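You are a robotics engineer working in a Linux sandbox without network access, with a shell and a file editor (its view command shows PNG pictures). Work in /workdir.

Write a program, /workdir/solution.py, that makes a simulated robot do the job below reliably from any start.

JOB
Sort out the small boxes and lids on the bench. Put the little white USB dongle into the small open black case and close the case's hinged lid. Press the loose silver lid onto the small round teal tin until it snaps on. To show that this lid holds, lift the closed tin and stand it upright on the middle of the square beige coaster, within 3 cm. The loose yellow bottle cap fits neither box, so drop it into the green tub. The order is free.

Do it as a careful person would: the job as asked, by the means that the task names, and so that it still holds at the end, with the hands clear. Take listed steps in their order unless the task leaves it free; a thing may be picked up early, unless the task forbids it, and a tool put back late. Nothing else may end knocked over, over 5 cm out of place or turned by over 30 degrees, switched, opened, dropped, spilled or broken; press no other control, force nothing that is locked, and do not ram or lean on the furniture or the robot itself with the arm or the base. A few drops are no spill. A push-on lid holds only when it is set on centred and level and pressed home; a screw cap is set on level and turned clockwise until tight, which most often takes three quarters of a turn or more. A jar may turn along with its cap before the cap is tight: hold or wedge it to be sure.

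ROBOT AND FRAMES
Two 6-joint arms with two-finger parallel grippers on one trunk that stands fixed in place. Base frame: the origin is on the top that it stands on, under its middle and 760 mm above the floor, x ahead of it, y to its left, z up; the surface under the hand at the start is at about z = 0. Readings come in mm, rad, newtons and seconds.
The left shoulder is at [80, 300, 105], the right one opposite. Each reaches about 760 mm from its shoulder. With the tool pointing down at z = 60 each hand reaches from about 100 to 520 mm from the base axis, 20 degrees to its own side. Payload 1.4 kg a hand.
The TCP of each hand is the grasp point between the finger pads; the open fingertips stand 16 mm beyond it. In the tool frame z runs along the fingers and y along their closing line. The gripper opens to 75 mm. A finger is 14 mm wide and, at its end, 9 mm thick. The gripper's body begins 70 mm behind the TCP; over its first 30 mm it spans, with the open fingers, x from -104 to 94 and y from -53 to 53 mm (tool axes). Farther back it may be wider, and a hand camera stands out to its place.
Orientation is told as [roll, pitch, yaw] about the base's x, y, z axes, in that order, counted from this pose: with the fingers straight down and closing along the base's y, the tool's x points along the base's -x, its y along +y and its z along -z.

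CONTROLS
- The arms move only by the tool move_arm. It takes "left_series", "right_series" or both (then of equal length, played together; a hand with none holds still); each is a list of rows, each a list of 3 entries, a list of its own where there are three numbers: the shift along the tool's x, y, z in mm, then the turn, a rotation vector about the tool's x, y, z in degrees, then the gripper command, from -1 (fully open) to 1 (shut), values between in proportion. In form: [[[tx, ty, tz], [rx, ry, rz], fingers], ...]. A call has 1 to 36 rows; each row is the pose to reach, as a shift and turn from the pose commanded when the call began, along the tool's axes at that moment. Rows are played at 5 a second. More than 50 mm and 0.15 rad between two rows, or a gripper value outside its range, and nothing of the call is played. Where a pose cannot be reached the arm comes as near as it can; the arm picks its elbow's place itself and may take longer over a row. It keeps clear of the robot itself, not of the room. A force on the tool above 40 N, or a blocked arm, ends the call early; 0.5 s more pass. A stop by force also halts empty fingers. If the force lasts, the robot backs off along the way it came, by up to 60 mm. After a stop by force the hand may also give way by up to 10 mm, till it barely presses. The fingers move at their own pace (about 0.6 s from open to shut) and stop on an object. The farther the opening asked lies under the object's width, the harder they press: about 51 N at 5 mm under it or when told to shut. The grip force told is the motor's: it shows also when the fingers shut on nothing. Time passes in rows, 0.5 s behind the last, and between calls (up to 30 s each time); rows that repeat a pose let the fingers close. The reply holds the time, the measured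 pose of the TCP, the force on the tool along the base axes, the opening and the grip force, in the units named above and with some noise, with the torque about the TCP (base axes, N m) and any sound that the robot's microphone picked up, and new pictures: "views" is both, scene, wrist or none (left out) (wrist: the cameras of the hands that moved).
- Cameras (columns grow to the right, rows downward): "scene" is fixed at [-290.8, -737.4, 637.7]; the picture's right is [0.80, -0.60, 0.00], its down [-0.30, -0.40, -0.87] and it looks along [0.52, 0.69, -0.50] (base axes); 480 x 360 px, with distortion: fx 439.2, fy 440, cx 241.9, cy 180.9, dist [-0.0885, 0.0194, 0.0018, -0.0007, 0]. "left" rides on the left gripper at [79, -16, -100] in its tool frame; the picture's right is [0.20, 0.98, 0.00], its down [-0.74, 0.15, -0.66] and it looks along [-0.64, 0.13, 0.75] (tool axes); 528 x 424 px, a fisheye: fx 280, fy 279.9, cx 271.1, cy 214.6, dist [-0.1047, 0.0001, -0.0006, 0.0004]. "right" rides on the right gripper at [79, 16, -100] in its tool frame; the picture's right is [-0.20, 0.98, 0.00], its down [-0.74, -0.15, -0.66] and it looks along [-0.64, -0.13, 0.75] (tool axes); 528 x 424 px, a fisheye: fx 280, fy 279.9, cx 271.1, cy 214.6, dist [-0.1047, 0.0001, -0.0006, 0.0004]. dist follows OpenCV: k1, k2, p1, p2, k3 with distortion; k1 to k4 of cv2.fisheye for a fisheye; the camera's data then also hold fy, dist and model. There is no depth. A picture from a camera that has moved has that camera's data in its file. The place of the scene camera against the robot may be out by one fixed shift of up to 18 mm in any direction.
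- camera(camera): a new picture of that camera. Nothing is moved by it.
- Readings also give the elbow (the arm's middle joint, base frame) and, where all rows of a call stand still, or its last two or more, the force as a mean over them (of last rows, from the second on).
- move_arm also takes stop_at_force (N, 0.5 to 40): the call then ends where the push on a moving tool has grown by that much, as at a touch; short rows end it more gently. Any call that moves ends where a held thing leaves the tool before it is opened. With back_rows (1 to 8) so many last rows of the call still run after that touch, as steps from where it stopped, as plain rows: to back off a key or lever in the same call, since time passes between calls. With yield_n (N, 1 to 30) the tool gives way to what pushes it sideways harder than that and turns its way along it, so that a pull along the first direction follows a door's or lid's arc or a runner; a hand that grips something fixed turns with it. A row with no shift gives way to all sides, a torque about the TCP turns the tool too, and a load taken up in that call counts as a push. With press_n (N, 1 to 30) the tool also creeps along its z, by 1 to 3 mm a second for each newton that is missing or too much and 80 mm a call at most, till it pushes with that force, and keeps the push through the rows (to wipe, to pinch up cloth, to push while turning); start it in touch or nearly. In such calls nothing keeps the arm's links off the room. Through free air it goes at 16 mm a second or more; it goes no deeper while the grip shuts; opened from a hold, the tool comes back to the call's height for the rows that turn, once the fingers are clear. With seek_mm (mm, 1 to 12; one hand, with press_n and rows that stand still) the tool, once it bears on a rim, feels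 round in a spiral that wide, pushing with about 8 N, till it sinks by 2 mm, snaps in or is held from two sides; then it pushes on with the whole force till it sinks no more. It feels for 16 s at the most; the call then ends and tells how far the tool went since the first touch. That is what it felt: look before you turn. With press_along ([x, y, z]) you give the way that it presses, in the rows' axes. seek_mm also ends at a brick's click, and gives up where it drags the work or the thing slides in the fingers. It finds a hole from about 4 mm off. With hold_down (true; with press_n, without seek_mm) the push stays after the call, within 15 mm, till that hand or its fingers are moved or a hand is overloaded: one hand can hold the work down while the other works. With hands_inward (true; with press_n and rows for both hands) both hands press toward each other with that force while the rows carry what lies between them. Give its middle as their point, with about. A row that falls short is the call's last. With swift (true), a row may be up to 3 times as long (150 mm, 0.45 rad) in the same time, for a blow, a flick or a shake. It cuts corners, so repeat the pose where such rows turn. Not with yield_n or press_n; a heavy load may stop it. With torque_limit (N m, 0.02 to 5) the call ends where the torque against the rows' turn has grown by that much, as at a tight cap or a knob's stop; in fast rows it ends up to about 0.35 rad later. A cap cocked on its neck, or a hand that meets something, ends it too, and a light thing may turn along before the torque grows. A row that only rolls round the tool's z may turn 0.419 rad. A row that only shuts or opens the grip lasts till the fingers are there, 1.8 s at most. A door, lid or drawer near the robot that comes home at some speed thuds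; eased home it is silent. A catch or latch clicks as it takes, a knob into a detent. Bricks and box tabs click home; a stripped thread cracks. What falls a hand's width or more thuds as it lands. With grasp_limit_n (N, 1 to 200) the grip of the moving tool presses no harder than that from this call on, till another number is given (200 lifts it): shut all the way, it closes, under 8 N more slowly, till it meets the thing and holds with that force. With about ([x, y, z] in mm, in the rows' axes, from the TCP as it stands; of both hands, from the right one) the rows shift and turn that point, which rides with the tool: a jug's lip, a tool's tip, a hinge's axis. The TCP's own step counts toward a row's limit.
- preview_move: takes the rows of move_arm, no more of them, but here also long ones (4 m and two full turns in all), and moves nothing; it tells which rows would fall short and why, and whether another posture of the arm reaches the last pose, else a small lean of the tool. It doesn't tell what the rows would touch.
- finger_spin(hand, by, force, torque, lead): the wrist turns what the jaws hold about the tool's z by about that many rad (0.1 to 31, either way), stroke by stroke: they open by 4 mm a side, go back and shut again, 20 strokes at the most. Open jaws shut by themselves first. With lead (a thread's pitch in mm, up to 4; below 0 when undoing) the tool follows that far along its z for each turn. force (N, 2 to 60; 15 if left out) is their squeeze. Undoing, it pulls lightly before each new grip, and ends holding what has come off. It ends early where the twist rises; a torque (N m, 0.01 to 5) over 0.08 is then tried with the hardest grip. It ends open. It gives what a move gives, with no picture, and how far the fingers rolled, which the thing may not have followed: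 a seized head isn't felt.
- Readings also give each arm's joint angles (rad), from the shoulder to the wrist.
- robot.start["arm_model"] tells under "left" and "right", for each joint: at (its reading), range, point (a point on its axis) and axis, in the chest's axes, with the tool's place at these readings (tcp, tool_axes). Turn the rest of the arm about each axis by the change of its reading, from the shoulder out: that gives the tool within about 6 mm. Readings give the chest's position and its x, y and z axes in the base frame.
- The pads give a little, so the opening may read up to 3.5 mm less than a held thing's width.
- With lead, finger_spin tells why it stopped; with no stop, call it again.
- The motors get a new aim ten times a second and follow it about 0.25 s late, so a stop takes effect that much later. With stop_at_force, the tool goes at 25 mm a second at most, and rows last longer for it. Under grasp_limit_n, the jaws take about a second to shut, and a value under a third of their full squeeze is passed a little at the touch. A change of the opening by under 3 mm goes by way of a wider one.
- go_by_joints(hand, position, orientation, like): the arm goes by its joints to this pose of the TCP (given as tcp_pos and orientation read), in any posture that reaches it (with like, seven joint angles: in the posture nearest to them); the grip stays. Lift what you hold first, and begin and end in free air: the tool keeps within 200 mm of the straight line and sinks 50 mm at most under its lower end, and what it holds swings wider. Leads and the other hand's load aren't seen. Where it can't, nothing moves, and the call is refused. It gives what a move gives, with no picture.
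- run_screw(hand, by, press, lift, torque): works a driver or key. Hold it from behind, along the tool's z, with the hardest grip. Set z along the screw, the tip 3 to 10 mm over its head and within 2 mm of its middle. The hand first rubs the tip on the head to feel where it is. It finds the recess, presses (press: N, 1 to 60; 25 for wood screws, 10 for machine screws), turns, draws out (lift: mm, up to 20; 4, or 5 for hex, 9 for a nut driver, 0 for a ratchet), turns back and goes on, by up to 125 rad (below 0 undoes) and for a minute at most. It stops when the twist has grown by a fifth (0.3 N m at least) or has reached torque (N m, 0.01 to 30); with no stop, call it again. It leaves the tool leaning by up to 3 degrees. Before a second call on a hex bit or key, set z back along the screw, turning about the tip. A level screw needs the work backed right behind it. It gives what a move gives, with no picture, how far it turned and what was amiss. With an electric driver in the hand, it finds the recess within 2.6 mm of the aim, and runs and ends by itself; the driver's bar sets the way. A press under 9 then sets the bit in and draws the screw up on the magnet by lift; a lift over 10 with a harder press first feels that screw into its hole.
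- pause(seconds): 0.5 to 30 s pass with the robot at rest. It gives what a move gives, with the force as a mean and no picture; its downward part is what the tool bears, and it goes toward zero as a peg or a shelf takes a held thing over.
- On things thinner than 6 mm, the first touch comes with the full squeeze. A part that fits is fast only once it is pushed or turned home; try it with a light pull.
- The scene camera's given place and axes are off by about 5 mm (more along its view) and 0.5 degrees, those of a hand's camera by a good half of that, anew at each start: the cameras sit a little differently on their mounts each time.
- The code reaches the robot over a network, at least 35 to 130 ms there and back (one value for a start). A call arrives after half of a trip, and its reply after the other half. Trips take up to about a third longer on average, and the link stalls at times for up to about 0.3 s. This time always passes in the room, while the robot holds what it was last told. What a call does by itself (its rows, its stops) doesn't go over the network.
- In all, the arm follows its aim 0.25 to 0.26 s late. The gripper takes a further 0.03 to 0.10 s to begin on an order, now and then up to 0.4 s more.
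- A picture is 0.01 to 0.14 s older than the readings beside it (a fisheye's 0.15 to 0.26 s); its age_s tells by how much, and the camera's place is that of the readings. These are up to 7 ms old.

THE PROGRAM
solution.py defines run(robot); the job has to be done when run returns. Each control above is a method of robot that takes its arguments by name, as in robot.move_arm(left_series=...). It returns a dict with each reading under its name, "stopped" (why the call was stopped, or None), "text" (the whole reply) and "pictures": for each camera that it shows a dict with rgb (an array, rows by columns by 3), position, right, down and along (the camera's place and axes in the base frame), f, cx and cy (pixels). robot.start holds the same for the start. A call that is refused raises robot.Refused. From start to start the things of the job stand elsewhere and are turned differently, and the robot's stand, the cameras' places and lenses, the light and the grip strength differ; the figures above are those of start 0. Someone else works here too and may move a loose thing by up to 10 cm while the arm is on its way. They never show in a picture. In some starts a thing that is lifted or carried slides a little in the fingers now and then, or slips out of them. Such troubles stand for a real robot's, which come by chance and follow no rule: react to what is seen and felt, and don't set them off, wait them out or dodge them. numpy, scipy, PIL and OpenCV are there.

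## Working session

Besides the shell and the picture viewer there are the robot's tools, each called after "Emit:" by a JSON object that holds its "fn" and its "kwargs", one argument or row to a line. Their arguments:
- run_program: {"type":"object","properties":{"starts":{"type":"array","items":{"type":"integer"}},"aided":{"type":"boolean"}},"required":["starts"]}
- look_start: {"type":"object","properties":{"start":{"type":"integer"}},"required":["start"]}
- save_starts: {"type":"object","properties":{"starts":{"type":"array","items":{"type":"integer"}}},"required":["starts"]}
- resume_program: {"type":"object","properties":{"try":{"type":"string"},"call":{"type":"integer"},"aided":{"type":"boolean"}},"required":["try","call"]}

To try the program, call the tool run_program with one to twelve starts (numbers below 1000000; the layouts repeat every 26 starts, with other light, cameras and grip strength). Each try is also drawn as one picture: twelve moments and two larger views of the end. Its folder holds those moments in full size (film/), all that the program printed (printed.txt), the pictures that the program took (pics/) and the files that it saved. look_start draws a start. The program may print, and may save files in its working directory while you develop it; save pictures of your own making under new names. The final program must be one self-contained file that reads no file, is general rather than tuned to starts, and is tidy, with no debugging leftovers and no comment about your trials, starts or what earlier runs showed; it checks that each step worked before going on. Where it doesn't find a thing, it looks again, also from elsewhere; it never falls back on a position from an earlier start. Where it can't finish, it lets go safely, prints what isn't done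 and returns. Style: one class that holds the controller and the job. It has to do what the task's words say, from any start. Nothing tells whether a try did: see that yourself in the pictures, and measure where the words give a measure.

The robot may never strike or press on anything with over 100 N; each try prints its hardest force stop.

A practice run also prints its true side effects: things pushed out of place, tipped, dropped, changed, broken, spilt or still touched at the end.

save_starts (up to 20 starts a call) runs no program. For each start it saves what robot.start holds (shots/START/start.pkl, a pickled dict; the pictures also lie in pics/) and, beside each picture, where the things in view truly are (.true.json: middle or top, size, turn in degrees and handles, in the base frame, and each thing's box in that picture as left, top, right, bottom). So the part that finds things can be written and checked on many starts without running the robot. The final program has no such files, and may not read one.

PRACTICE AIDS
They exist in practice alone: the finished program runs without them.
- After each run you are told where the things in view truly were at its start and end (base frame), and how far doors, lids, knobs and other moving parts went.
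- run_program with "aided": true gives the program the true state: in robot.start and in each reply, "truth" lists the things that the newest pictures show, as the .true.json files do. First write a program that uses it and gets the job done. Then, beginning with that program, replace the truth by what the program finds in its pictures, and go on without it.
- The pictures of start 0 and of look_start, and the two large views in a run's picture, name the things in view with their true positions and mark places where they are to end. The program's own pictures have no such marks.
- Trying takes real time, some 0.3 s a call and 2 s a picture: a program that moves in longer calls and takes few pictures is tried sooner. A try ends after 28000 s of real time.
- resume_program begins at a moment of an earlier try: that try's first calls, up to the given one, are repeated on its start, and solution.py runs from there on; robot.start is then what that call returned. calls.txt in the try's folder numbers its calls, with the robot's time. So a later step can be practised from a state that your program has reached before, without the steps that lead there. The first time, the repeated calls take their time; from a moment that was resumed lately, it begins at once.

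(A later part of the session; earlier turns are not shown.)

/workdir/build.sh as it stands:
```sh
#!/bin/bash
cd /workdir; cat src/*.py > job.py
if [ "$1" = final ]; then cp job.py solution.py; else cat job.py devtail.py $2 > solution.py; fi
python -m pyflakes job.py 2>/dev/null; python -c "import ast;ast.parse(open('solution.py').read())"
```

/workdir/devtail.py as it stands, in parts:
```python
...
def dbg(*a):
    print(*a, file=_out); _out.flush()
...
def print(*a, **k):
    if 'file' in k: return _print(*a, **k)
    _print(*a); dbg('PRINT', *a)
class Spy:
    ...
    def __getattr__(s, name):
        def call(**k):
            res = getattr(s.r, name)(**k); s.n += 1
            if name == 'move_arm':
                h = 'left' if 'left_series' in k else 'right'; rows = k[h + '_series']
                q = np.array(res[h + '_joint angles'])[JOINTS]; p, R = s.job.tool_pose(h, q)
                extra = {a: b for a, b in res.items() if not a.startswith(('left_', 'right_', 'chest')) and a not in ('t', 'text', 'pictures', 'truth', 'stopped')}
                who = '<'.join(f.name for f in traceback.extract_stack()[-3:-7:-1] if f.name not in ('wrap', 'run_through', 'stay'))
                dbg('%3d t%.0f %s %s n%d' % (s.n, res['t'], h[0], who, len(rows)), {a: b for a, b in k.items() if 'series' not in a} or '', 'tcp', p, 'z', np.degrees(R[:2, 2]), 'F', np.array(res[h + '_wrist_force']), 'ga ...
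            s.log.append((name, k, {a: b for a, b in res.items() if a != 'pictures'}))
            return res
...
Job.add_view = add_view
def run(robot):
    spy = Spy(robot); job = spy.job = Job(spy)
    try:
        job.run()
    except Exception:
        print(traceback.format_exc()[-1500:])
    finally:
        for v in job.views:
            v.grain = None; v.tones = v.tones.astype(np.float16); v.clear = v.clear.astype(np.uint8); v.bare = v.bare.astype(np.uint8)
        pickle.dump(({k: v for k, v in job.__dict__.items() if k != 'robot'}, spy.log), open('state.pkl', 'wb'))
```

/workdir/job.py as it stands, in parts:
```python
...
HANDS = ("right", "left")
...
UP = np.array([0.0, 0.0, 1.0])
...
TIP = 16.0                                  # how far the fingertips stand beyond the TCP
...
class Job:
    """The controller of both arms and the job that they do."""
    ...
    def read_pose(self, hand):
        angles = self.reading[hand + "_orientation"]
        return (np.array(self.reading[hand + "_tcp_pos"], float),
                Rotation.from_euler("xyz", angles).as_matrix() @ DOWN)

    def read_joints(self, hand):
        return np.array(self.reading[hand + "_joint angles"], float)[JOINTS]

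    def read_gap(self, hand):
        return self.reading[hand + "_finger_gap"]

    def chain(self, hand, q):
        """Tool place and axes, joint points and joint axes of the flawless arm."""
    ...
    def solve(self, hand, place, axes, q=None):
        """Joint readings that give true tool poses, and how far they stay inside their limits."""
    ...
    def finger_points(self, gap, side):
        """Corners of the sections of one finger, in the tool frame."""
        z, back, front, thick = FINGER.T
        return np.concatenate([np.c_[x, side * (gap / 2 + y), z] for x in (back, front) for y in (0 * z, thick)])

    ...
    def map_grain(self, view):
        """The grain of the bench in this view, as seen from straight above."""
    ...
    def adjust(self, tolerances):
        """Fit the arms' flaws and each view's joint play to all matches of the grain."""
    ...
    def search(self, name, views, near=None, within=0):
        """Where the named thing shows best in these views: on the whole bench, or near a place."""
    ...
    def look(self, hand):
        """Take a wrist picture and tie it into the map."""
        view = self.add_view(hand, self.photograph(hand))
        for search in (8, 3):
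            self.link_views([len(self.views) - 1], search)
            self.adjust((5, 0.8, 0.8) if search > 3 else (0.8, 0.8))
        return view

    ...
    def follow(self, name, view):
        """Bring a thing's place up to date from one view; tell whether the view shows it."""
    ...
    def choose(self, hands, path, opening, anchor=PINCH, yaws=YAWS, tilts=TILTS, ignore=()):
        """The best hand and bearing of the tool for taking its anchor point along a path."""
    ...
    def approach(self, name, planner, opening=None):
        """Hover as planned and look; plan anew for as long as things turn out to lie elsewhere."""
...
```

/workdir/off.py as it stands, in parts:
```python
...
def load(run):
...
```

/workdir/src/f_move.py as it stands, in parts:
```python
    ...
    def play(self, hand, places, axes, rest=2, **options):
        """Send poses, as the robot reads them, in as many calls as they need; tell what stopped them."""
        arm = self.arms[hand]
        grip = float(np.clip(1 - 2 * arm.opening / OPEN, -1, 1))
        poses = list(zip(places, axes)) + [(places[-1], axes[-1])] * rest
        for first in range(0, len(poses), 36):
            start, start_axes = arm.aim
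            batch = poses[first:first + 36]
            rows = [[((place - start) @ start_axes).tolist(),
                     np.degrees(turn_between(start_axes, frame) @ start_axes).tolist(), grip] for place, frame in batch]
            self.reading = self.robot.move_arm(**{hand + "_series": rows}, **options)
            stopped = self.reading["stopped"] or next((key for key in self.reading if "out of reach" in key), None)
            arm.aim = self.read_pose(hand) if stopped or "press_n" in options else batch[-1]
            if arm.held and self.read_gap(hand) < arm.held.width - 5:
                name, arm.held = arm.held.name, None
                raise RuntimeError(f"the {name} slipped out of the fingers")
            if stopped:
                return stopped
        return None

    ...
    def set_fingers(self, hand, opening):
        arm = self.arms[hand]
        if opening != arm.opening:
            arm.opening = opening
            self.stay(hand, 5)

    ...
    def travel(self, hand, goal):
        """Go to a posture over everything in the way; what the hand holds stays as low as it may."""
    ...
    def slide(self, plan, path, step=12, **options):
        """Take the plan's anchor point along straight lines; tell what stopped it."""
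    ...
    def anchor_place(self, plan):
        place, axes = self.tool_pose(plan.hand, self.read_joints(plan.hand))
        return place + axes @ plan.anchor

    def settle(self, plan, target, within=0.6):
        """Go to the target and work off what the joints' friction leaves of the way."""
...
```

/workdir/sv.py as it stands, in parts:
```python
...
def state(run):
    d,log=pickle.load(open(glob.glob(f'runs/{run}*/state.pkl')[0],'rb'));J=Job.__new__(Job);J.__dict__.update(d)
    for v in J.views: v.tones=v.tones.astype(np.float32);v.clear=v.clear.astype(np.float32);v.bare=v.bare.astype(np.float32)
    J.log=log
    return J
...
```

```bash
cd /workdir && python - <<'E'
s=open('src/f_move.py').read()
s=s.replace("""            arm.aim = self.read_pose(hand) if stopped or "press_n" in options else batch[-1]
""","""            arm.aim = self.read_pose(hand) if stopped else batch[-1]
""")
open('src/f_move.py','w').write(s)
s=open('devtail.py').read()
s=s.replace("""a not in ('t', 'text', 'pictures', 'truth', 'stopped')}""","""a not in ('t', 'text', 'pictures', 'truth', 'stopped') and 'joints allow' not in a}""")
s=s.replace("res['stopped'] or '',","(res['stopped'] or '')[:75],")
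s=s.replace("""    spy = Spy(robot); job = spy.job = Job(spy)
    try:
        job.run()""","""    spy = Spy(robot)
    if RESUME:
        d, _ = pickle.load(open('/workdir/runs/%s/state.pkl' % RESUME[0], 'rb')); job = spy.job = Job.__new__(Job); job.__dict__.update(d)
        job.robot = spy; job.reading = robot.start; spy.n = RESUME[1]
        later = [v for v in job.views if v.call > RESUME[1]]
        job.views = [v for v in job.views if v.call <= RESUME[1]]; job.matches = {k: m for k, m in job.matches.items() if max(k) < len(job.views)}
        if later: job.things = later[0].things
        for v in job.views:
            v.tones = v.tones.astype(np.float32); v.clear = v.clear.astype(np.float32); v.bare = v.bare.astype(np.float32)
        job.adjust((1, .8, .8))
        for v in job.views: job.map_grain(v)
        for h in HANDS:
            a = job.arms[h]; a.aim = job.read_pose(h); a.held = None; a.opening = round(job.read_gap(h))
    else:
        job = spy.job = Job(spy)
    try:
        EXPERIMENT(job)""")
s=s.replace("def run(robot):","RESUME = None\nEXPERIMENT = Job.run\ndef run(robot):")
open('devtail.py','w').write(s)
E
cat > x1.py <<'E'
RESUME=('010_start4',35)
def EXPERIMENT(J):
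    h='right';J.set_fingers(h,0.)
    J.things['tub']=J.search('tub',J.views,J.things['tub'].place,8)
    def plan():
        t=J.things['tub'];return J.choose([h],[t.place+z*UP for z in(100,20)],0,anchor=np.zeros(3),yaws=t.yaw+np.arange(4)*np.pi/2,tilts=[0])
    p=J.approach('tub',plan)
    for depth in(8,-15,-34,-50):
        for d in((0,1,0),(0,-1,0),(-1,0,0),(1,0,0)):
            p=plan();t=J.things['tub'];w=p.axes@np.array(d,float)
            pts=np.r_[J.finger_points(0,1),J.finger_points(0,-1)];model=(pts[pts[:,2]>=depth-5]@d).max()
            push=52-model+5
            J.slide(p,[t.place+105*UP]);J.slide(p,[t.place+(70-depth)*UP*0+(70+depth)*UP],stop_at_force=8)
            J.slide(p,[t.place+(70+depth)*UP+push*w],6);at=J.anchor_place(p)
            J.slide(p,[t.place+(70+depth)*UP,t.place+110*UP]);J.follow('tub',J.look(h));n=J.things['tub']
            mv=(n.place-t.place)@w
            print('depth',depth,d,'model',model,'moved %.1f'%mv,'turn %.0f'%np.degrees(n.yaw-t.yaw),'envelope %.1f'%(52-(at-n.place)@w))
    for spot in((200,-290,0),(400,-130,0)):
        spot=np.array(spot,float)
        p=J.choose([h],[spot+z*UP for z in(60,0)],0,anchor=np.array([0,0,TIP]),tilts=[0]);J.travel(h,p.q);J.look(h)
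        J.settle(p,spot+6*UP,1)
        for z in(4,2,1,0,-1,-2,-3,-4,-6,-8,-11,-14):
            q,_=J.solve(h,spot+(z+TIP)*UP,p.axes,J.read_joints(h));a,b,P,A=J.chain(h,q);J.play(h,[a],[b],2)
            F=np.array(J.reading[h+'_mean force']);dbg('touch',z,J.anchor_place(p)-spot,F,'dq',np.degrees(q-J.read_joints(h)).round(2).tolist(),'tau',(np.cross(A,a-P)@F/1000).round(2).tolist())
            if F[2]>25: break
        J.slide(p,[spot+60*UP])
E
./build.sh dev x1.py
```

```text
(no output)
```

Emit:
{"fn": "resume_program", "kwargs": {
  "try": "010_start4",
  "call": 35
}}

```text
start 4: the program ran to its end; ended at 356 s after 121 calls; force stops 0; side effects: none; picture: runs/011_start4/film.png
truly, at the start (base frame, mm): usb dongle middle [186.0, 25.0, 4.0], turned -149.0 degrees; charging case middle [317.0, 216.0, 15.0], turned 179.0 degrees; charging case lid middle [317.0, 177.0, 58.0], turned to 100.0 degrees (shut 0.0, open 100.0); string cleaner tin middle [212.0, -178.0, 39.0], turned 117.0 degrees; stone coaster middle [287.0, 1.0, 6.0], turned -154.0 degrees; lid middle [250.0, -310.0, 7.0], turned 0.0 degrees; dead cell tub middle [276.0, -491.0, 35.0], turned -122.0 degrees; tin lid middle [350.0, -230.0, 6.0], turned 0.0 degrees; headphones middle [270.0, 430.0, 37.0], turned 80.0 degrees; pen pot middle [380.0, 590.0, 49.0], turned 0.0 degrees; marker pen middle [50.0, 530.0, 9.0], turned 70.0 degrees
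truly, at the end (base frame, mm): usb dongle middle [186.0, 25.0, 4.0], turned -149.0 degrees; charging case middle [317.0, 216.0, 15.0], turned 179.0 degrees; charging case lid middle [317.0, 177.0, 58.0], turned to 100.0 degrees (shut 0.0, open 100.0); string cleaner tin middle [212.0, -178.0, 39.0], turned 117.0 degrees; stone coaster middle [287.0, 1.0, 6.0], turned -154.0 degrees; lid middle [248.0, -309.0, 7.0], turned 0.0 degrees; dead cell tub middle [285.0, -484.0, 35.0], turned -120.0 degrees; tin lid middle [350.0, -230.0, 6.0], turned 0.0 degrees; headphones middle [270.0, 430.0, 37.0], turned 80.0 degrees; pen pot middle [380.0, 590.0, 49.0], turned 0.0 degrees; marker pen middle [50.0, 530.0, 9.0], turned 70.0 degrees; tumbler middle [150.0, 750.0, 46.0], turned 0.0 degrees
truly, parts that move: charging case lid turns from 0 (shut) to 100 (open) degrees: 100 at the start, 100 to 100 on the way, 100 at the end
depth 8 (0, 1, 0) model 6.0 moved 7.9 turn 0 envelope 7.9
depth 8 (0, -1, 0) model 6.0 moved 4.0 turn 0 envelope 6.3
depth 8 (-1, 0, 0) model 13.0 moved -0.7 turn 0 envelope 6.1
depth 8 (1, 0, 0) model 9.0 moved 3.4 turn 0 envelope 8.4
depth -15 (0, 1, 0) model 8.0 moved 12.5 turn 0 envelope 14.5
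depth -15 (0, -1, 0) model 8.0 moved 8.5 turn 0 envelope 13.2
depth -15 (-1, 0, 0) model 27.0 moved -9.0 turn 0 envelope 12.1
depth -15 (1, 0, 0) model 9.0 moved 5.4 turn 1 envelope 9.7
depth -34 (0, 1, 0) model 16.0 moved 7.0 turn 1 envelope 16.9
depth -34 (0, -1, 0) model 16.0 moved 2.9 turn 0 envelope 15.5
depth -34 (-1, 0, 0) model 42.0 moved 13.2 turn 0 envelope 49.3
depth -34 (1, 0, 0) model 10.0 moved 1.7 turn 0 envelope 7.3
depth -50 (0, 1, 0) model 24.0 moved 3.6 turn 0 envelope 31.8
depth -50 (0, -1, 0) model 24.0 moved 5.7 turn 0 envelope 31.2
depth -50 (-1, 0, 0) model 50.0 moved 3.0 turn 0 envelope 45.2
depth -50 (1, 0, 0) model 10.0 moved 2.6 turn 1 envelope 39.4
```

```bash
cd /workdir && grep -a 'touch' runs/011_start4/debug.txt | cut -c1-220; grep -a -B3 -A22 'choose' runs/011_start4/debug.txt | tail -75 | grep -av touch | cut -c1-200 | head -30
```

```text
touch 4 [-0.6  0.2  4.6] [ 2.4 -0.5  0.6] dq [-0.04, 0.19, 0.02, -0.24, 0.02, -0.05] tau [-0.09, -0.28, -0.94, -0.56, 0.04, 0.03]
touch 2 [-0.2  0.2  3.3] [-0.9  0.1  0.7] dq [-0.04, 0.18, 0.2, -0.4, 0.02, -0.06] tau [0.02, -0.01, 0.16, 0.23, -0.01, -0.02]
touch 1 [-0.3  0.5  2.1] [-0.1  0.4  1.5] dq [-0.16, 0.28, 0.08, -0.28, 0.02, -0.05] tau [0.06, -0.17, -0.23, 0.09, -0.1, 0.01]
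touch 0 [0.3 0.8 1.7] [-0.5 -0.2  1.6] dq [-0.27, 0.28, 0.25, -0.39, 0.02, -0.17] tau [-0.03, -0.16, -0.16, 0.17, 0.02, -0.02]
touch -1 [0.4 1.  0.3] [-0.  -0.9  1.3] dq [-0.33, 0.23, 0.19, -0.27, 0.02, -0.17] tau [-0.13, -0.16, -0.27, 0.03, 0.12, -0.03]
touch -2 [ 0.5  1.  -0.2] [-0.7 -0.5  2.5] dq [-0.33, 0.11, 0.36, -0.44, 0.02, -0.17] tau [-0.07, -0.25, -0.25, 0.26, 0.05, -0.03]
touch -3 [ 0.2  1.3 -0.8] [-0.8 -1.4  6.5] dq [-0.45, 0.17, 0.42, -0.61, 0.02, -0.17] tau [-0.2, -0.73, -0.99, 0.41, 0.13, -0.07]
touch -4 [ 0.   0.9 -1.1] [-0.9 -0.2 11.8] dq [-0.28, 0.18, 0.59, -0.9, 0.02, -0.17] tau [-0.03, -1.36, -1.92, 0.67, -0.17, -0.03]
touch -6 [-1.3  1.1 -1.9] [-0.  -1.3 18.8] dq [-0.34, 0.3, 0.75, -1.47, 0.02, -0.18] tau [-0.19, -2.31, -3.59, 0.7, -0.14, -0.04]
touch -8 [-2.3  1.4 -3.1] [ 1.  -3.2 23.2] dq [-0.45, 0.38, 0.85, -1.88, 0.02, -0.18] tau [-0.46, -2.96, -4.82, 0.57, 0.08, -0.09]
touch -11 [-4.3  1.1 -4.2] [-0.3 -0.5 26.7] dq [-0.17, 0.65, 1.06, -2.75, 0.14, -0.01] tau [-0.07, -3.24, -4.88, 1.09, -0.42, -0.02]
touch 4 [ 0.8 -0.6  5.2] [ 2.2  1.6 -0.3] dq [0.23, 0.19, 0.03, 0.0, 0.18, 0.09] tau [0.21, -0.12, -0.79, -0.65, -0.05, -0.12]
touch 2 [0.4 0.1 4. ] [1.5 0.9 0.9] dq [0.11, 0.21, 0.19, -0.24, 0.18, 0.09] tau [0.07, -0.47, -0.78, -0.43, 0.04, -0.08]
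touch 1 [1.3 0.6 4. ] [1.1 0.4 1.1] dq [0.11, 0.28, 0.32, -0.21, 0.18, 0.09] tau [-0.02, -0.48, -0.62, -0.28, 0.07, -0.05]
touch 0 [0.4 0.  2.3] [1.2 1.1 0.7] dq [0.11, 0.35, 0.05, -0.13, 0.18, 0.09] tau [0.21, -0.38, -0.67, -0.39, -0.03, -0.07]
touch -1 [0.8 0.3 2.3] [0.  0.1 0.7] dq [0.11, 0.42, 0.19, -0.22, 0.18, 0.09] tau [0.04, -0.26, -0.19, -0.02, 0.02, -0.0]
touch -2 [0.5 0.1 1.1] [-1.  -0.4  0.6] dq [0.12, 0.49, 0.03, -0.13, 0.18, 0.1] tau [0.02, -0.12, 0.19, 0.25, -0.0, 0.04]
touch -3 [ 0.8  0.3 -0.1] [-0.3 -0.4  1.3] dq [0.12, 0.45, 0.05, -0.05, 0.18, 0.1] tau [-0.09, -0.45, -0.18, 0.1, 0.09, 0.02]
touch -4 [ 0.7  0.3 -0.5] [-1.9 -1.1  1.7] dq [0.12, 0.47, 0.18, -0.25, 0.18, 0.1] tau [-0.06, -0.41, 0.32, 0.53, 0.06, 0.1]
touch -6 [ 0.7  0.3 -0.5] [-0.7  0.2  4.9] dq [0.12, 0.62, 0.44, -0.66, 0.18, 0.1] tau [0.18, -1.75, -1.03, 0.1, 0.13, 0.02]
touch -8 [ 1.1  0.1 -1.4] [ 1.1  1.9 11.1] dq [0.0, 0.65, 0.58, -0.83, -0.16, 0.1] tau [0.5, -4.22, -3.27, -0.48, 0.29, -0.09]
touch -11 [ 0.6 -0.4 -1.6] [-0.4  1.1 14.4] dq [-0.11, 0.88, 0.84, -1.44, -0.45, -0.01] tau [0.46, -5.28, -3.51, -0.09, 0.42, -0.02]
touch -14 [ 0.9 -0.9 -2.7] [-0.7  2.4 20.3] dq [-0.17, 1.29, 0.63, -1.35, -0.74, -0.13] tau [0.96, -7.45, -5.02, -0.2, 0.46, -0.04]
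105 t262 r slide<EXPERIMENT<run n11 {'stop_at_force': 8} tcp [ 283.4 -465.2   35.4] z [0.2 0.2] F [-2.7  1.1  0.9] gap 0.1 stopped in row 8 (right hand): the force on the tool changed by as much as  {
106 t264 r slide<EXPERIMENT<run n10  tcp [ 276.4 -493.5   28.5] z [2.7 0.3] F [ 1.5  5.9 22.5] gap 0.1  
107 t268 r slide<EXPERIMENT<run n14  tcp [ 281.6 -468.6  109.5] z [-0.8 -0.7] F [-1.2  0.6 -2.2] gap 0.1  
108 t269 r photograph<look n2 {'views': 'wrist'} tcp [ 281.8 -468.7  109.7] z [-0.7 -0.7] F [-0.6 -0.2 -0.9] gap 0.1  
      * look view 28 matches 318 play [0.04, 0.01, 0.0, -0.02, 0.05, -0.07] 4.0s
      * search tub 1v (8,) -> [ 283.6 -473.7] yaw 61 score 0.77 e 0.77 c 0.60 0.1s
PRINT depth -50 (0, -1, 0) model 24.0 moved 5.7 turn 0 envelope 31.2
      * choose right yaw -29 tilt 0 merit 1.85 room 5.4 0.0s
109 t273 r slide<EXPERIMENT<run n4  tcp [ 282.  -474.3  106.1] z [-0.9 -0.6] F [-1.8  2.9 -0.5] gap 0.1  
110 t276 r slide<EXPERIMENT<run n11 {'stop_at_force': 8} tcp [ 282.8 -475.8   35.5] z [-0.6 -0.8] F [-1.3  1.2  2.6] gap 0.1 stopped in row 9 (right hand): the force on the tool changed by as much as 
111 t278 r slide<EXPERIMENT<run n6  tcp [ 292.  -478.9   28.8] z [ 1.  -0.5] F [-2.2  0.4 23.5] gap 0.1  
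112 t281 r slide<EXPERIMENT<run n12  tcp [ 283.8 -474.6  109. ] z [0.2 0.1] F [-1.   0.3 -1.2] gap 0.1  
113 t282 r photograph<look n2 {'views': 'wrist'} tcp [ 283.8 -474.6  109. ] z [0.2 0.1] F [-0.6  0.7 -0.9] gap 0.1  
      * look view 29 matches 311 play [-0.01, -0.01, -0.0, 0.03, 0.1, -0.03] 3.6s
      * search tub 1v (8,) -> [ 286.5 -474.6] yaw 61 score 0.79 e 0.79 c 0.66 0.1s
PRINT depth -50 (-1, 0, 0) model 50.0 moved 3.0 turn 0 envelope 45.2
      * choose right yaw -29 tilt 0 merit 1.85 room 5.4 0.0s
114 t286 r slide<EXPERIMENT<run n4  tcp [ 285.3 -474.6  105.8] z [0.  0.2] F [-1.6  0.4  0.4] gap 0.1  
115 t290 r slide<EXPERIMENT<run n11 {'stop_at_force': 8} tcp [ 286.  -474.5   34.7] z [0.1 0.2] F [-1.5 -0.6  2.3] gap 0.1 stopped in row 8 (right hand): the force on the tool changed by as much as  {
116 t292 r slide<EXPERIMENT<run n12  tcp [ 272.4 -468.7   23.4] z [ 6.4 -3.7] F [ 3.8 -1.9 15.9] gap 0.1  
117 t296 r slide<EXPERIMENT<run n15  tcp [ 286.3 -476.2  108.2] z [-0.2  0.1] F [ 0.3  0.  -1. ] gap 0.1  
118 t297 r photograph<look n2 {'views': 'wrist'} tcp [ 286.7 -476.1  108.4] z [-0.1  0.2] F [ 0.3  0.2 -1.8] gap 0.1  
      * look view 30 matches 301 play [-0.02, 0.02, 0.04, 0.03, 0.11, -0.03] 3.6s
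      * search tub 1v (8,) -> [ 284.1 -473.6] yaw 62 score 0.79 e 0.79 c 0.68 0.1s
PRINT depth -50 (1, 0, 0) model 10.0 moved 2.6 turn 1 envelope 39.4
      * choose right yaw -30 tilt 0 merit 2.73 room 13.1 0.0s
119 t302 r travel<EXPERIMENT<run n10  tcp [ 201.  -289.4   77. ] z [-0.1  0.4] F [ 1.2 -0.1  0.7] gap 0.1  
120 t303 r photograph<look n2 {'views': 'wrist'} tcp [ 201.  -289.3   77. ] z [-0.1  0.4] F [ 0.6 -0.3  0.9] gap 0.1  
      * look view 31 matches 123 play [0.01, 0.01, -0.05, 0.0, 0.06, -0.05] 3.3s
121 t306 r slide<settle<EXPERIMENT n8  tcp [ 199.  -289.5   23.8] z [-0.1  0.4] F [-0.3  0.4  0.7] gap 0.1  
```

```bash
cd /workdir && grep -av 'touch\|look view\|choose' runs/011_start4/debug.txt | cut -c1-150 | sed 's/<EXPERIMENT<run//; s/gap 0.1//' | sed -n '1,100p'
```

```text
 36 t84 r set_fingers n5  tcp [ 263.5 -366.   160. ] z [-0.5 -0.2] F [-0.2 -0.4 -0.8]   
      * search tub 14v (8,) -> [ 276.4 -482.5] yaw 60 score 0.95 e 0.95 c 0.80 0.7s
 37 t87 r travel<approach<EXPERIMENT n7  tcp [ 278.4 -482.    98.7] z [ 0.1 -0.3] F [ 0.4 -0.1  1.2]   
 38 t88 r photograph<look n2 {'views': 'wrist'} tcp [ 278.4 -482.    98.7] z [ 0.1 -0.3] F [-0.6  1.5  0.8]   
      * search tub 1v (8,) -> [ 276.3 -481.9] yaw 59 score 0.77 e 0.77 c 0.70 0.1s
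 39 t91 r slide n4  tcp [ 278.4 -482.3  103.2] z [ 0.2 -0.2] F [ 0.1  0.  -1.2]   
 40 t93 r slide n6 {'stop_at_force': 8} tcp [ 277.7 -482.3   79. ] z [ 0.2 -0.3] F [-0.1  0.2  1.3]   
 41 t96 r slide n12  tcp [ 303.5 -437.6   77.6] z [ 0.  -0.1] F [ 0.4 -1.5  0. ]   
 42 t98 r slide n10  tcp [ 277.7 -482.1  109.2] z [ 0.1 -0.2] F [-0.3 -0.4 -1.9]   
 43 t100 r photograph<look n2 {'views': 'wrist'} tcp [ 277.7 -482.1  109.2] z [ 0.1 -0.2] F [ 0.5  0.1 -1.7]   
      * search tub 1v (8,) -> [ 279.9 -474.9] yaw 59 score 0.82 e 0.82 c 0.74 0.2s
PRINT depth 8 (0, 1, 0) model 6.0 moved 7.9 turn 0 envelope 7.9
 44 t102 r slide n4  tcp [ 280.1 -474.2  105.3] z [-0.1  0. ] F [ 2.4 -2.2  0.8]   
 45 t104 r slide n6 {'stop_at_force': 8} tcp [ 280.5 -474.2   79.1] z [ 0.1 -0.1] F [-0.6 -1.3  0.7]   
 46 t108 r slide n12  tcp [ 255.1 -518.    77.6] z [ 0.2 -0.1] F [-2.   2.6 -0.4]   
 47 t110 r slide n10  tcp [ 281.7 -475.8  109.7] z [ 0.2 -0.1] F [-0.2 -0.2 -2. ]   
 48 t111 r photograph<look n2 {'views': 'wrist'} tcp [ 281.7 -475.8  109.7] z [ 0.2 -0.1] F [ 0.3  0.8 -1.8]   
      * search tub 1v (8,) -> [ 277.9 -478.4] yaw 59 score 0.79 e 0.79 c 0.67 0.1s
PRINT depth 8 (0, -1, 0) model 6.0 moved 4.0 turn 0 envelope 6.3
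 49 t114 r slide n4  tcp [ 279.7 -477.9  106.1] z [0.1 0. ] F [ 1.  -0.6  1.7]   
 50 t116 r slide n6 {'stop_at_force': 8} tcp [ 279.  -477.2   80.1] z [ 0.2 -0. ] F [ 0.4 -0.1  0.7]   
 51 t119 r slide n11  tcp [ 317.  -501.2   79. ] z [ 0.4 -0.2] F [-3.2  1.5 -1.5]   
 52 t122 r slide n10  tcp [ 279.6 -477.7  108.9] z [0.1 0. ] F [-0.4  1.3 -0.9]   
 53 t123 r photograph<look n2 {'views': 'wrist'} tcp [ 280.  -478.1  109.3] z [ 0.2 -0. ] F [ 0.2  0.8 -0.7]   
      * search tub 1v (8,) -> [ 277.3 -478.1] yaw 59 score 0.81 e 0.81 c 0.62 0.1s
PRINT depth 8 (-1, 0, 0) model 13.0 moved -0.7 turn 0 envelope 6.1
 54 t126 r slide n4  tcp [ 278.7 -477.2  105.2] z [-0.   0.2] F [ 2.4 -1.8  1.2]   
 55 t128 r slide n6 {'stop_at_force': 8} tcp [ 279.1 -477.2   79.8] z [ 0.2 -0. ] F [-0.2  0.3  1. ]   
 56 t131 r slide n12  tcp [ 237.8 -452.6   77.7] z [0.  0.2] F [ 2.1 -1.5  0. ]   
 57 t134 r slide n10  tcp [ 279.  -477.9  109.2] z [0.1 0. ] F [-0.7 -0.6 -1.1]   
 58 t134 r photograph<look n2 {'views': 'wrist'} tcp [ 279.4 -478.2  109.6] z [ 0.2 -0. ] F [-1.3 -0.6 -2. ]   
      * search tub 1v (8,) -> [ 274.6 -476. ] yaw 59 score 0.80 e 0.80 c 0.64 0.1s
PRINT depth 8 (1, 0, 0) model 9.0 moved 3.4 turn 0 envelope 8.4
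 59 t138 r slide n4  tcp [ 275.4 -475.8  105.5] z [-0.1  0.3] F [ 3.  -1.7  1.5]   
 60 t141 r slide n8 {'stop_at_force': 8} tcp [ 275.1 -475.1   57.1] z [0.1 0.1] F [-0.4 -0.2  0.9]   
 61 t144 r slide n12  tcp [ 299.8 -432.8   55.7] z [-0.1  0.1] F [ 1.1 -2.6  1.2]   
 62 t147 r slide n12  tcp [ 277.  -476.   109.3] z [0.1 0.1] F [-0.5  0.  -2.1]   
 63 t148 r photograph<look n2 {'views': 'wrist'} tcp [ 277.4 -476.3  109.7] z [0.2 0. ] F [ 0.2  0.8 -1.6]   
      * search tub 1v (8,) -> [ 280.6 -465. ] yaw 59 score 0.80 e 0.80 c 0.68 0.1s
PRINT depth -15 (0, 1, 0) model 8.0 moved 12.5 turn 0 envelope 14.5
 64 t151 r slide n5  tcp [ 281.4 -465.1  105.8] z [-0.   0.2] F [ 1.9 -2.2  0.8]   
 65 t154 r slide n8 {'stop_at_force': 8} tcp [ 281.9 -464.9   57.7] z [0.1 0.1] F [ 0.3 -0.4  1.8]   
 66 t157 r slide n12  tcp [ 256.9 -505.9   56.2] z [ 0.1 -0. ] F [ 0.4  1.3 -0.6]   
 67 t160 r slide n12  tcp [ 281.6 -465.5  109.8] z [0.2 0. ] F [-0.3 -0.3 -0.9]   
 68 t161 r photograph<look n2 {'views': 'wrist'} tcp [ 281.9 -465.1  109.8] z [ 0.2 -0. ] F [ 0.3  0.6 -0.6]   
      * search tub 1v (8,) -> [ 275.6 -471.9] yaw 59 score 0.78 e 0.78 c 0.61 0.1s
PRINT depth -15 (0, -1, 0) model 8.0 moved 8.5 turn 0 envelope 13.2
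 69 t164 r slide n4  tcp [ 275.9 -470.7  105.2] z [-0.  0.] F [ 1.7 -0.7  1. ]   
 70 t167 r slide n8 {'stop_at_force': 8} tcp [ 278.  -471.1   56.6] z [ 0.2 -0.1] F [-0.3  0.5  1.3]   
 71 t170 r slide n9  tcp [ 303.  -486.3   55.5] z [ 0.3 -0.1] F [-2.4  1.6  0.2]   
 72 t172 r slide n11  tcp [ 277.4 -470.8  108.3] z [ 0.1 -0.1] F [ 0.4 -0.1 -1.9]   
 73 t173 r photograph<look n2 {'views': 'wrist'} tcp [ 277.4 -470.8  108.3] z [ 0.1 -0.1] F [-0.2 -0.2 -1. ]   
      * search tub 1v (8,) -> [ 268.4 -466.4] yaw 59 score 0.80 e 0.80 c 0.67 0.1s
PRINT depth -15 (-1, 0, 0) model 27.0 moved -9.0 turn 0 envelope 12.1
 74 t176 r slide n4  tcp [ 268.8 -465.3  104.8] z [-0.1  0.1] F [ 2.  -1.2  0.5]   
 75 t180 r slide n8 {'stop_at_force': 8} tcp [ 270.  -465.1   56.9] z [ 0.1 -0.1] F [0.6 0.2 1.4]   
 76 t182 r slide n11  tcp [ 228.2 -440.7   55.8] z [ 0.1 -0.1] F [ 1.7 -0.9  0.1]   
 77 t185 r slide n12  tcp [ 269.8 -465.8  110.4] z [ 0.1 -0.1] F [-0.9  0.  -1.2]   
 78 t186 r photograph<look n2 {'views': 'wrist'} tcp [ 269.8 -465.8  110.4] z [ 0.1 -0.1] F [-0.2  0.8 -1.3]   
      * search tub 1v (8,) -> [ 263.8 -463.5] yaw 60 score 0.79 e 0.79 c 0.65 0.1s
PRINT depth -15 (1, 0, 0) model 9.0 moved 5.4 turn 1 envelope 9.7
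 79 t189 r slide n4  tcp [ 264.9 -461.9  107. ] z [0.1 0.1] F [ 2.6 -1.8  1.2]   
 80 t193 r slide n9 {'stop_at_force': 8} tcp [ 265.2 -462.3   37.5] z [ 0.3 -0. ] F [0.  0.3 1.1]   
 81 t196 r slide n10  tcp [ 284.7 -426.9   36.4] z [-0.   0.1] F [ 1.4 -1.2 -0.4]   
 82 t199 r slide n13  tcp [ 264.  -462.8  109. ] z [0.1 0. ] F [ 0.1 -0.1 -0.8]   
 83 t200 r photograph<look n2 {'views': 'wrist'} tcp [ 264.4 -463.1  109.4] z [ 0.2 -0. ] F [ 0.4  0.  -1.6]   
      * search tub 1v (8,) -> [ 267.8 -457.7] yaw 61 score 0.81 e 0.81 c 0.74 0.1s
PRINT depth -34 (0, 1, 0) model 16.0 moved 7.0 turn 1 envelope 16.9
 84 t203 r slide n4  tcp [ 268.1 -457.3  106.5] z [ 0.2 -0. ] F [ 0.8 -1.4  0.5]   
 85 t207 r slide n9 {'stop_at_force': 8} tcp [ 269.3 -456.8   37.8] z [ 0.2 -0. ] F [-0.7  0.3  0.3]   
 86 t210 r slide n11  tcp [ 250.9 -493.4   36.5] z [ 0.2 -0.1] F [-1.3  1.7 -0.8]   
 87 t213 r slide n13  tcp [ 270.1 -458.   110.3] z [ 0.3 -0.1] F [-0.6 -0.1 -2. ]   
 88 t214 r photograph<look n2 {'views': 'wrist'} tcp [ 270.1 -458.   110.3] z [ 0.3 -0.1] F [-0.2 -0.9 -1.3]   
      * search tub 1v (8,) -> [ 266.9 -460.5] yaw 61 score 0.78 e 0.78 c 0.69 0.1s
PRINT depth -34 (0, -1, 0) model 16.0 moved 2.9 turn 0 envelope 15.5
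 89 t217 r slide n4  tcp [ 268.4 -459.   105.8] z [0.1 0. ] F [ 1.3 -0.2  1.8]   
 90 t221 r slide n9 {'stop_at_force': 8} tcp [ 268.3 -458.5   38.5] z [ 0.2 -0.1] F [ 0.6 -0.4  0.6]   
 91 t223 r slide n6  tcp [ 281.4 -467.2   37.4] z [ 0.2 -0.1] F [-2.6  2.5 -0.7]   
 92 t225 r slide n11  tcp [ 268.2 -460.   108.3] z [ 0.1 -0. ] F [ 0.  -0.4 -1.1]   
 93 t226 r photograph<look n2 {'views': 'wrist'} tcp [ 268.2 -460.   108.3] z [ 0.1 -0. ] F [ 0.  -0.2 -1.5]   
      * search tub 1v (8,) -> [ 269.4 -463.3] yaw 62 score 0.53 e 0.53 c 0.69 0.1s
      * search tub 1v (130,) -> [ 277.9 -467.9] yaw 61 score 0.76 e 0.76 c 0.70 0.1s
PRINT depth -34 (-1, 0, 0) model 42.0 moved 13.2 turn 0 envelope 49.3
 94 t230 r slide n5  tcp [ 279.2 -467.   106. ] z [ 0.2 -0. ] F [-3.3  2.6 -1.8]   
 95 t234 r slide n9 {'stop_at_force': 8} tcp [ 279.1 -467.    38.7] z [ 0.2 -0.1] F [-1.1  0.6  1. ]   
 96 t236 r slide n11  tcp [ 237.9 -444.3   36.9] z [0.1 0. ] F [ 2.6 -1.6  0.8]   
 97 t240 r slide n14  tcp [ 279.9 -467.7  109.9] z [ 0.3 -0.1] F [ 0.3  0.2 -1.4]   
 98 t241 r photograph<look n2 {'views': 'wrist'} tcp [ 279.9 -467.7  109.9] z [ 0.3 -0.1] F [ 0.  -1.2 -0.8]   
      * search tub 1v (8,) -> [ 276.3 -467.3] yaw 61 score 0.80 e 0.80 c 0.66 0.1s
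PRINT depth -34 (1, 0, 0) model 10.0 moved 1.7 turn 0 envelope 7.3
 99 t244 r slide n4  tcp [ 277.2 -466.3  105.7] z [-0.1  0.2] F [ 2.8 -1.1  0.8]   
100 t248 r slide n11 {'stop_at_force': 8} tcp [ 278.5 -467.1   34.9] z [ 0.4 -0.2] F [-1.1  1.1  0.7]  stopped in row 9 (right h
101 t250 r slide n9  tcp [ 292.9 -449.2   27.6] z [ 0.3 -3. ] F [-4.3 -4.3 24.3]   
102 t254 r slide n14  tcp [ 278.6 -466.8  107.2] z [0.1 0.5] F [-0.2  0.4 -1.2]   
103 t255 r photograph<look n2 {'views': 'wrist'} tcp [ 278.6 -466.8  107.2] z [0.1 0.5] F [ 0.4 -0.4 -1.5]   
      * search tub 1v (8,) -> [ 282.2 -466.4] yaw 61 score 0.80 e 0.80 c 0.73 0.1s
PRINT depth -50 (0, 1, 0) model 24.0 moved 3.6 turn 0 envelope 31.8
104 t258 r slide n4  tcp [ 282.4 -465.2  104.3] z [-0.   0.6] F [-1.   0.  -0.1]   
105 t262 r slide n11 {'stop_at_force': 8} tcp [ 283.4 -465.2   35.4] z [0.2 0.2] F [-2.7  1.1  0.9]  stopped in row 8 (right han
106 t264 r slide n10  tcp [ 276.4 -493.5   28.5] z [2.7 0.3] F [ 1.5  5.9 22.5]   
```

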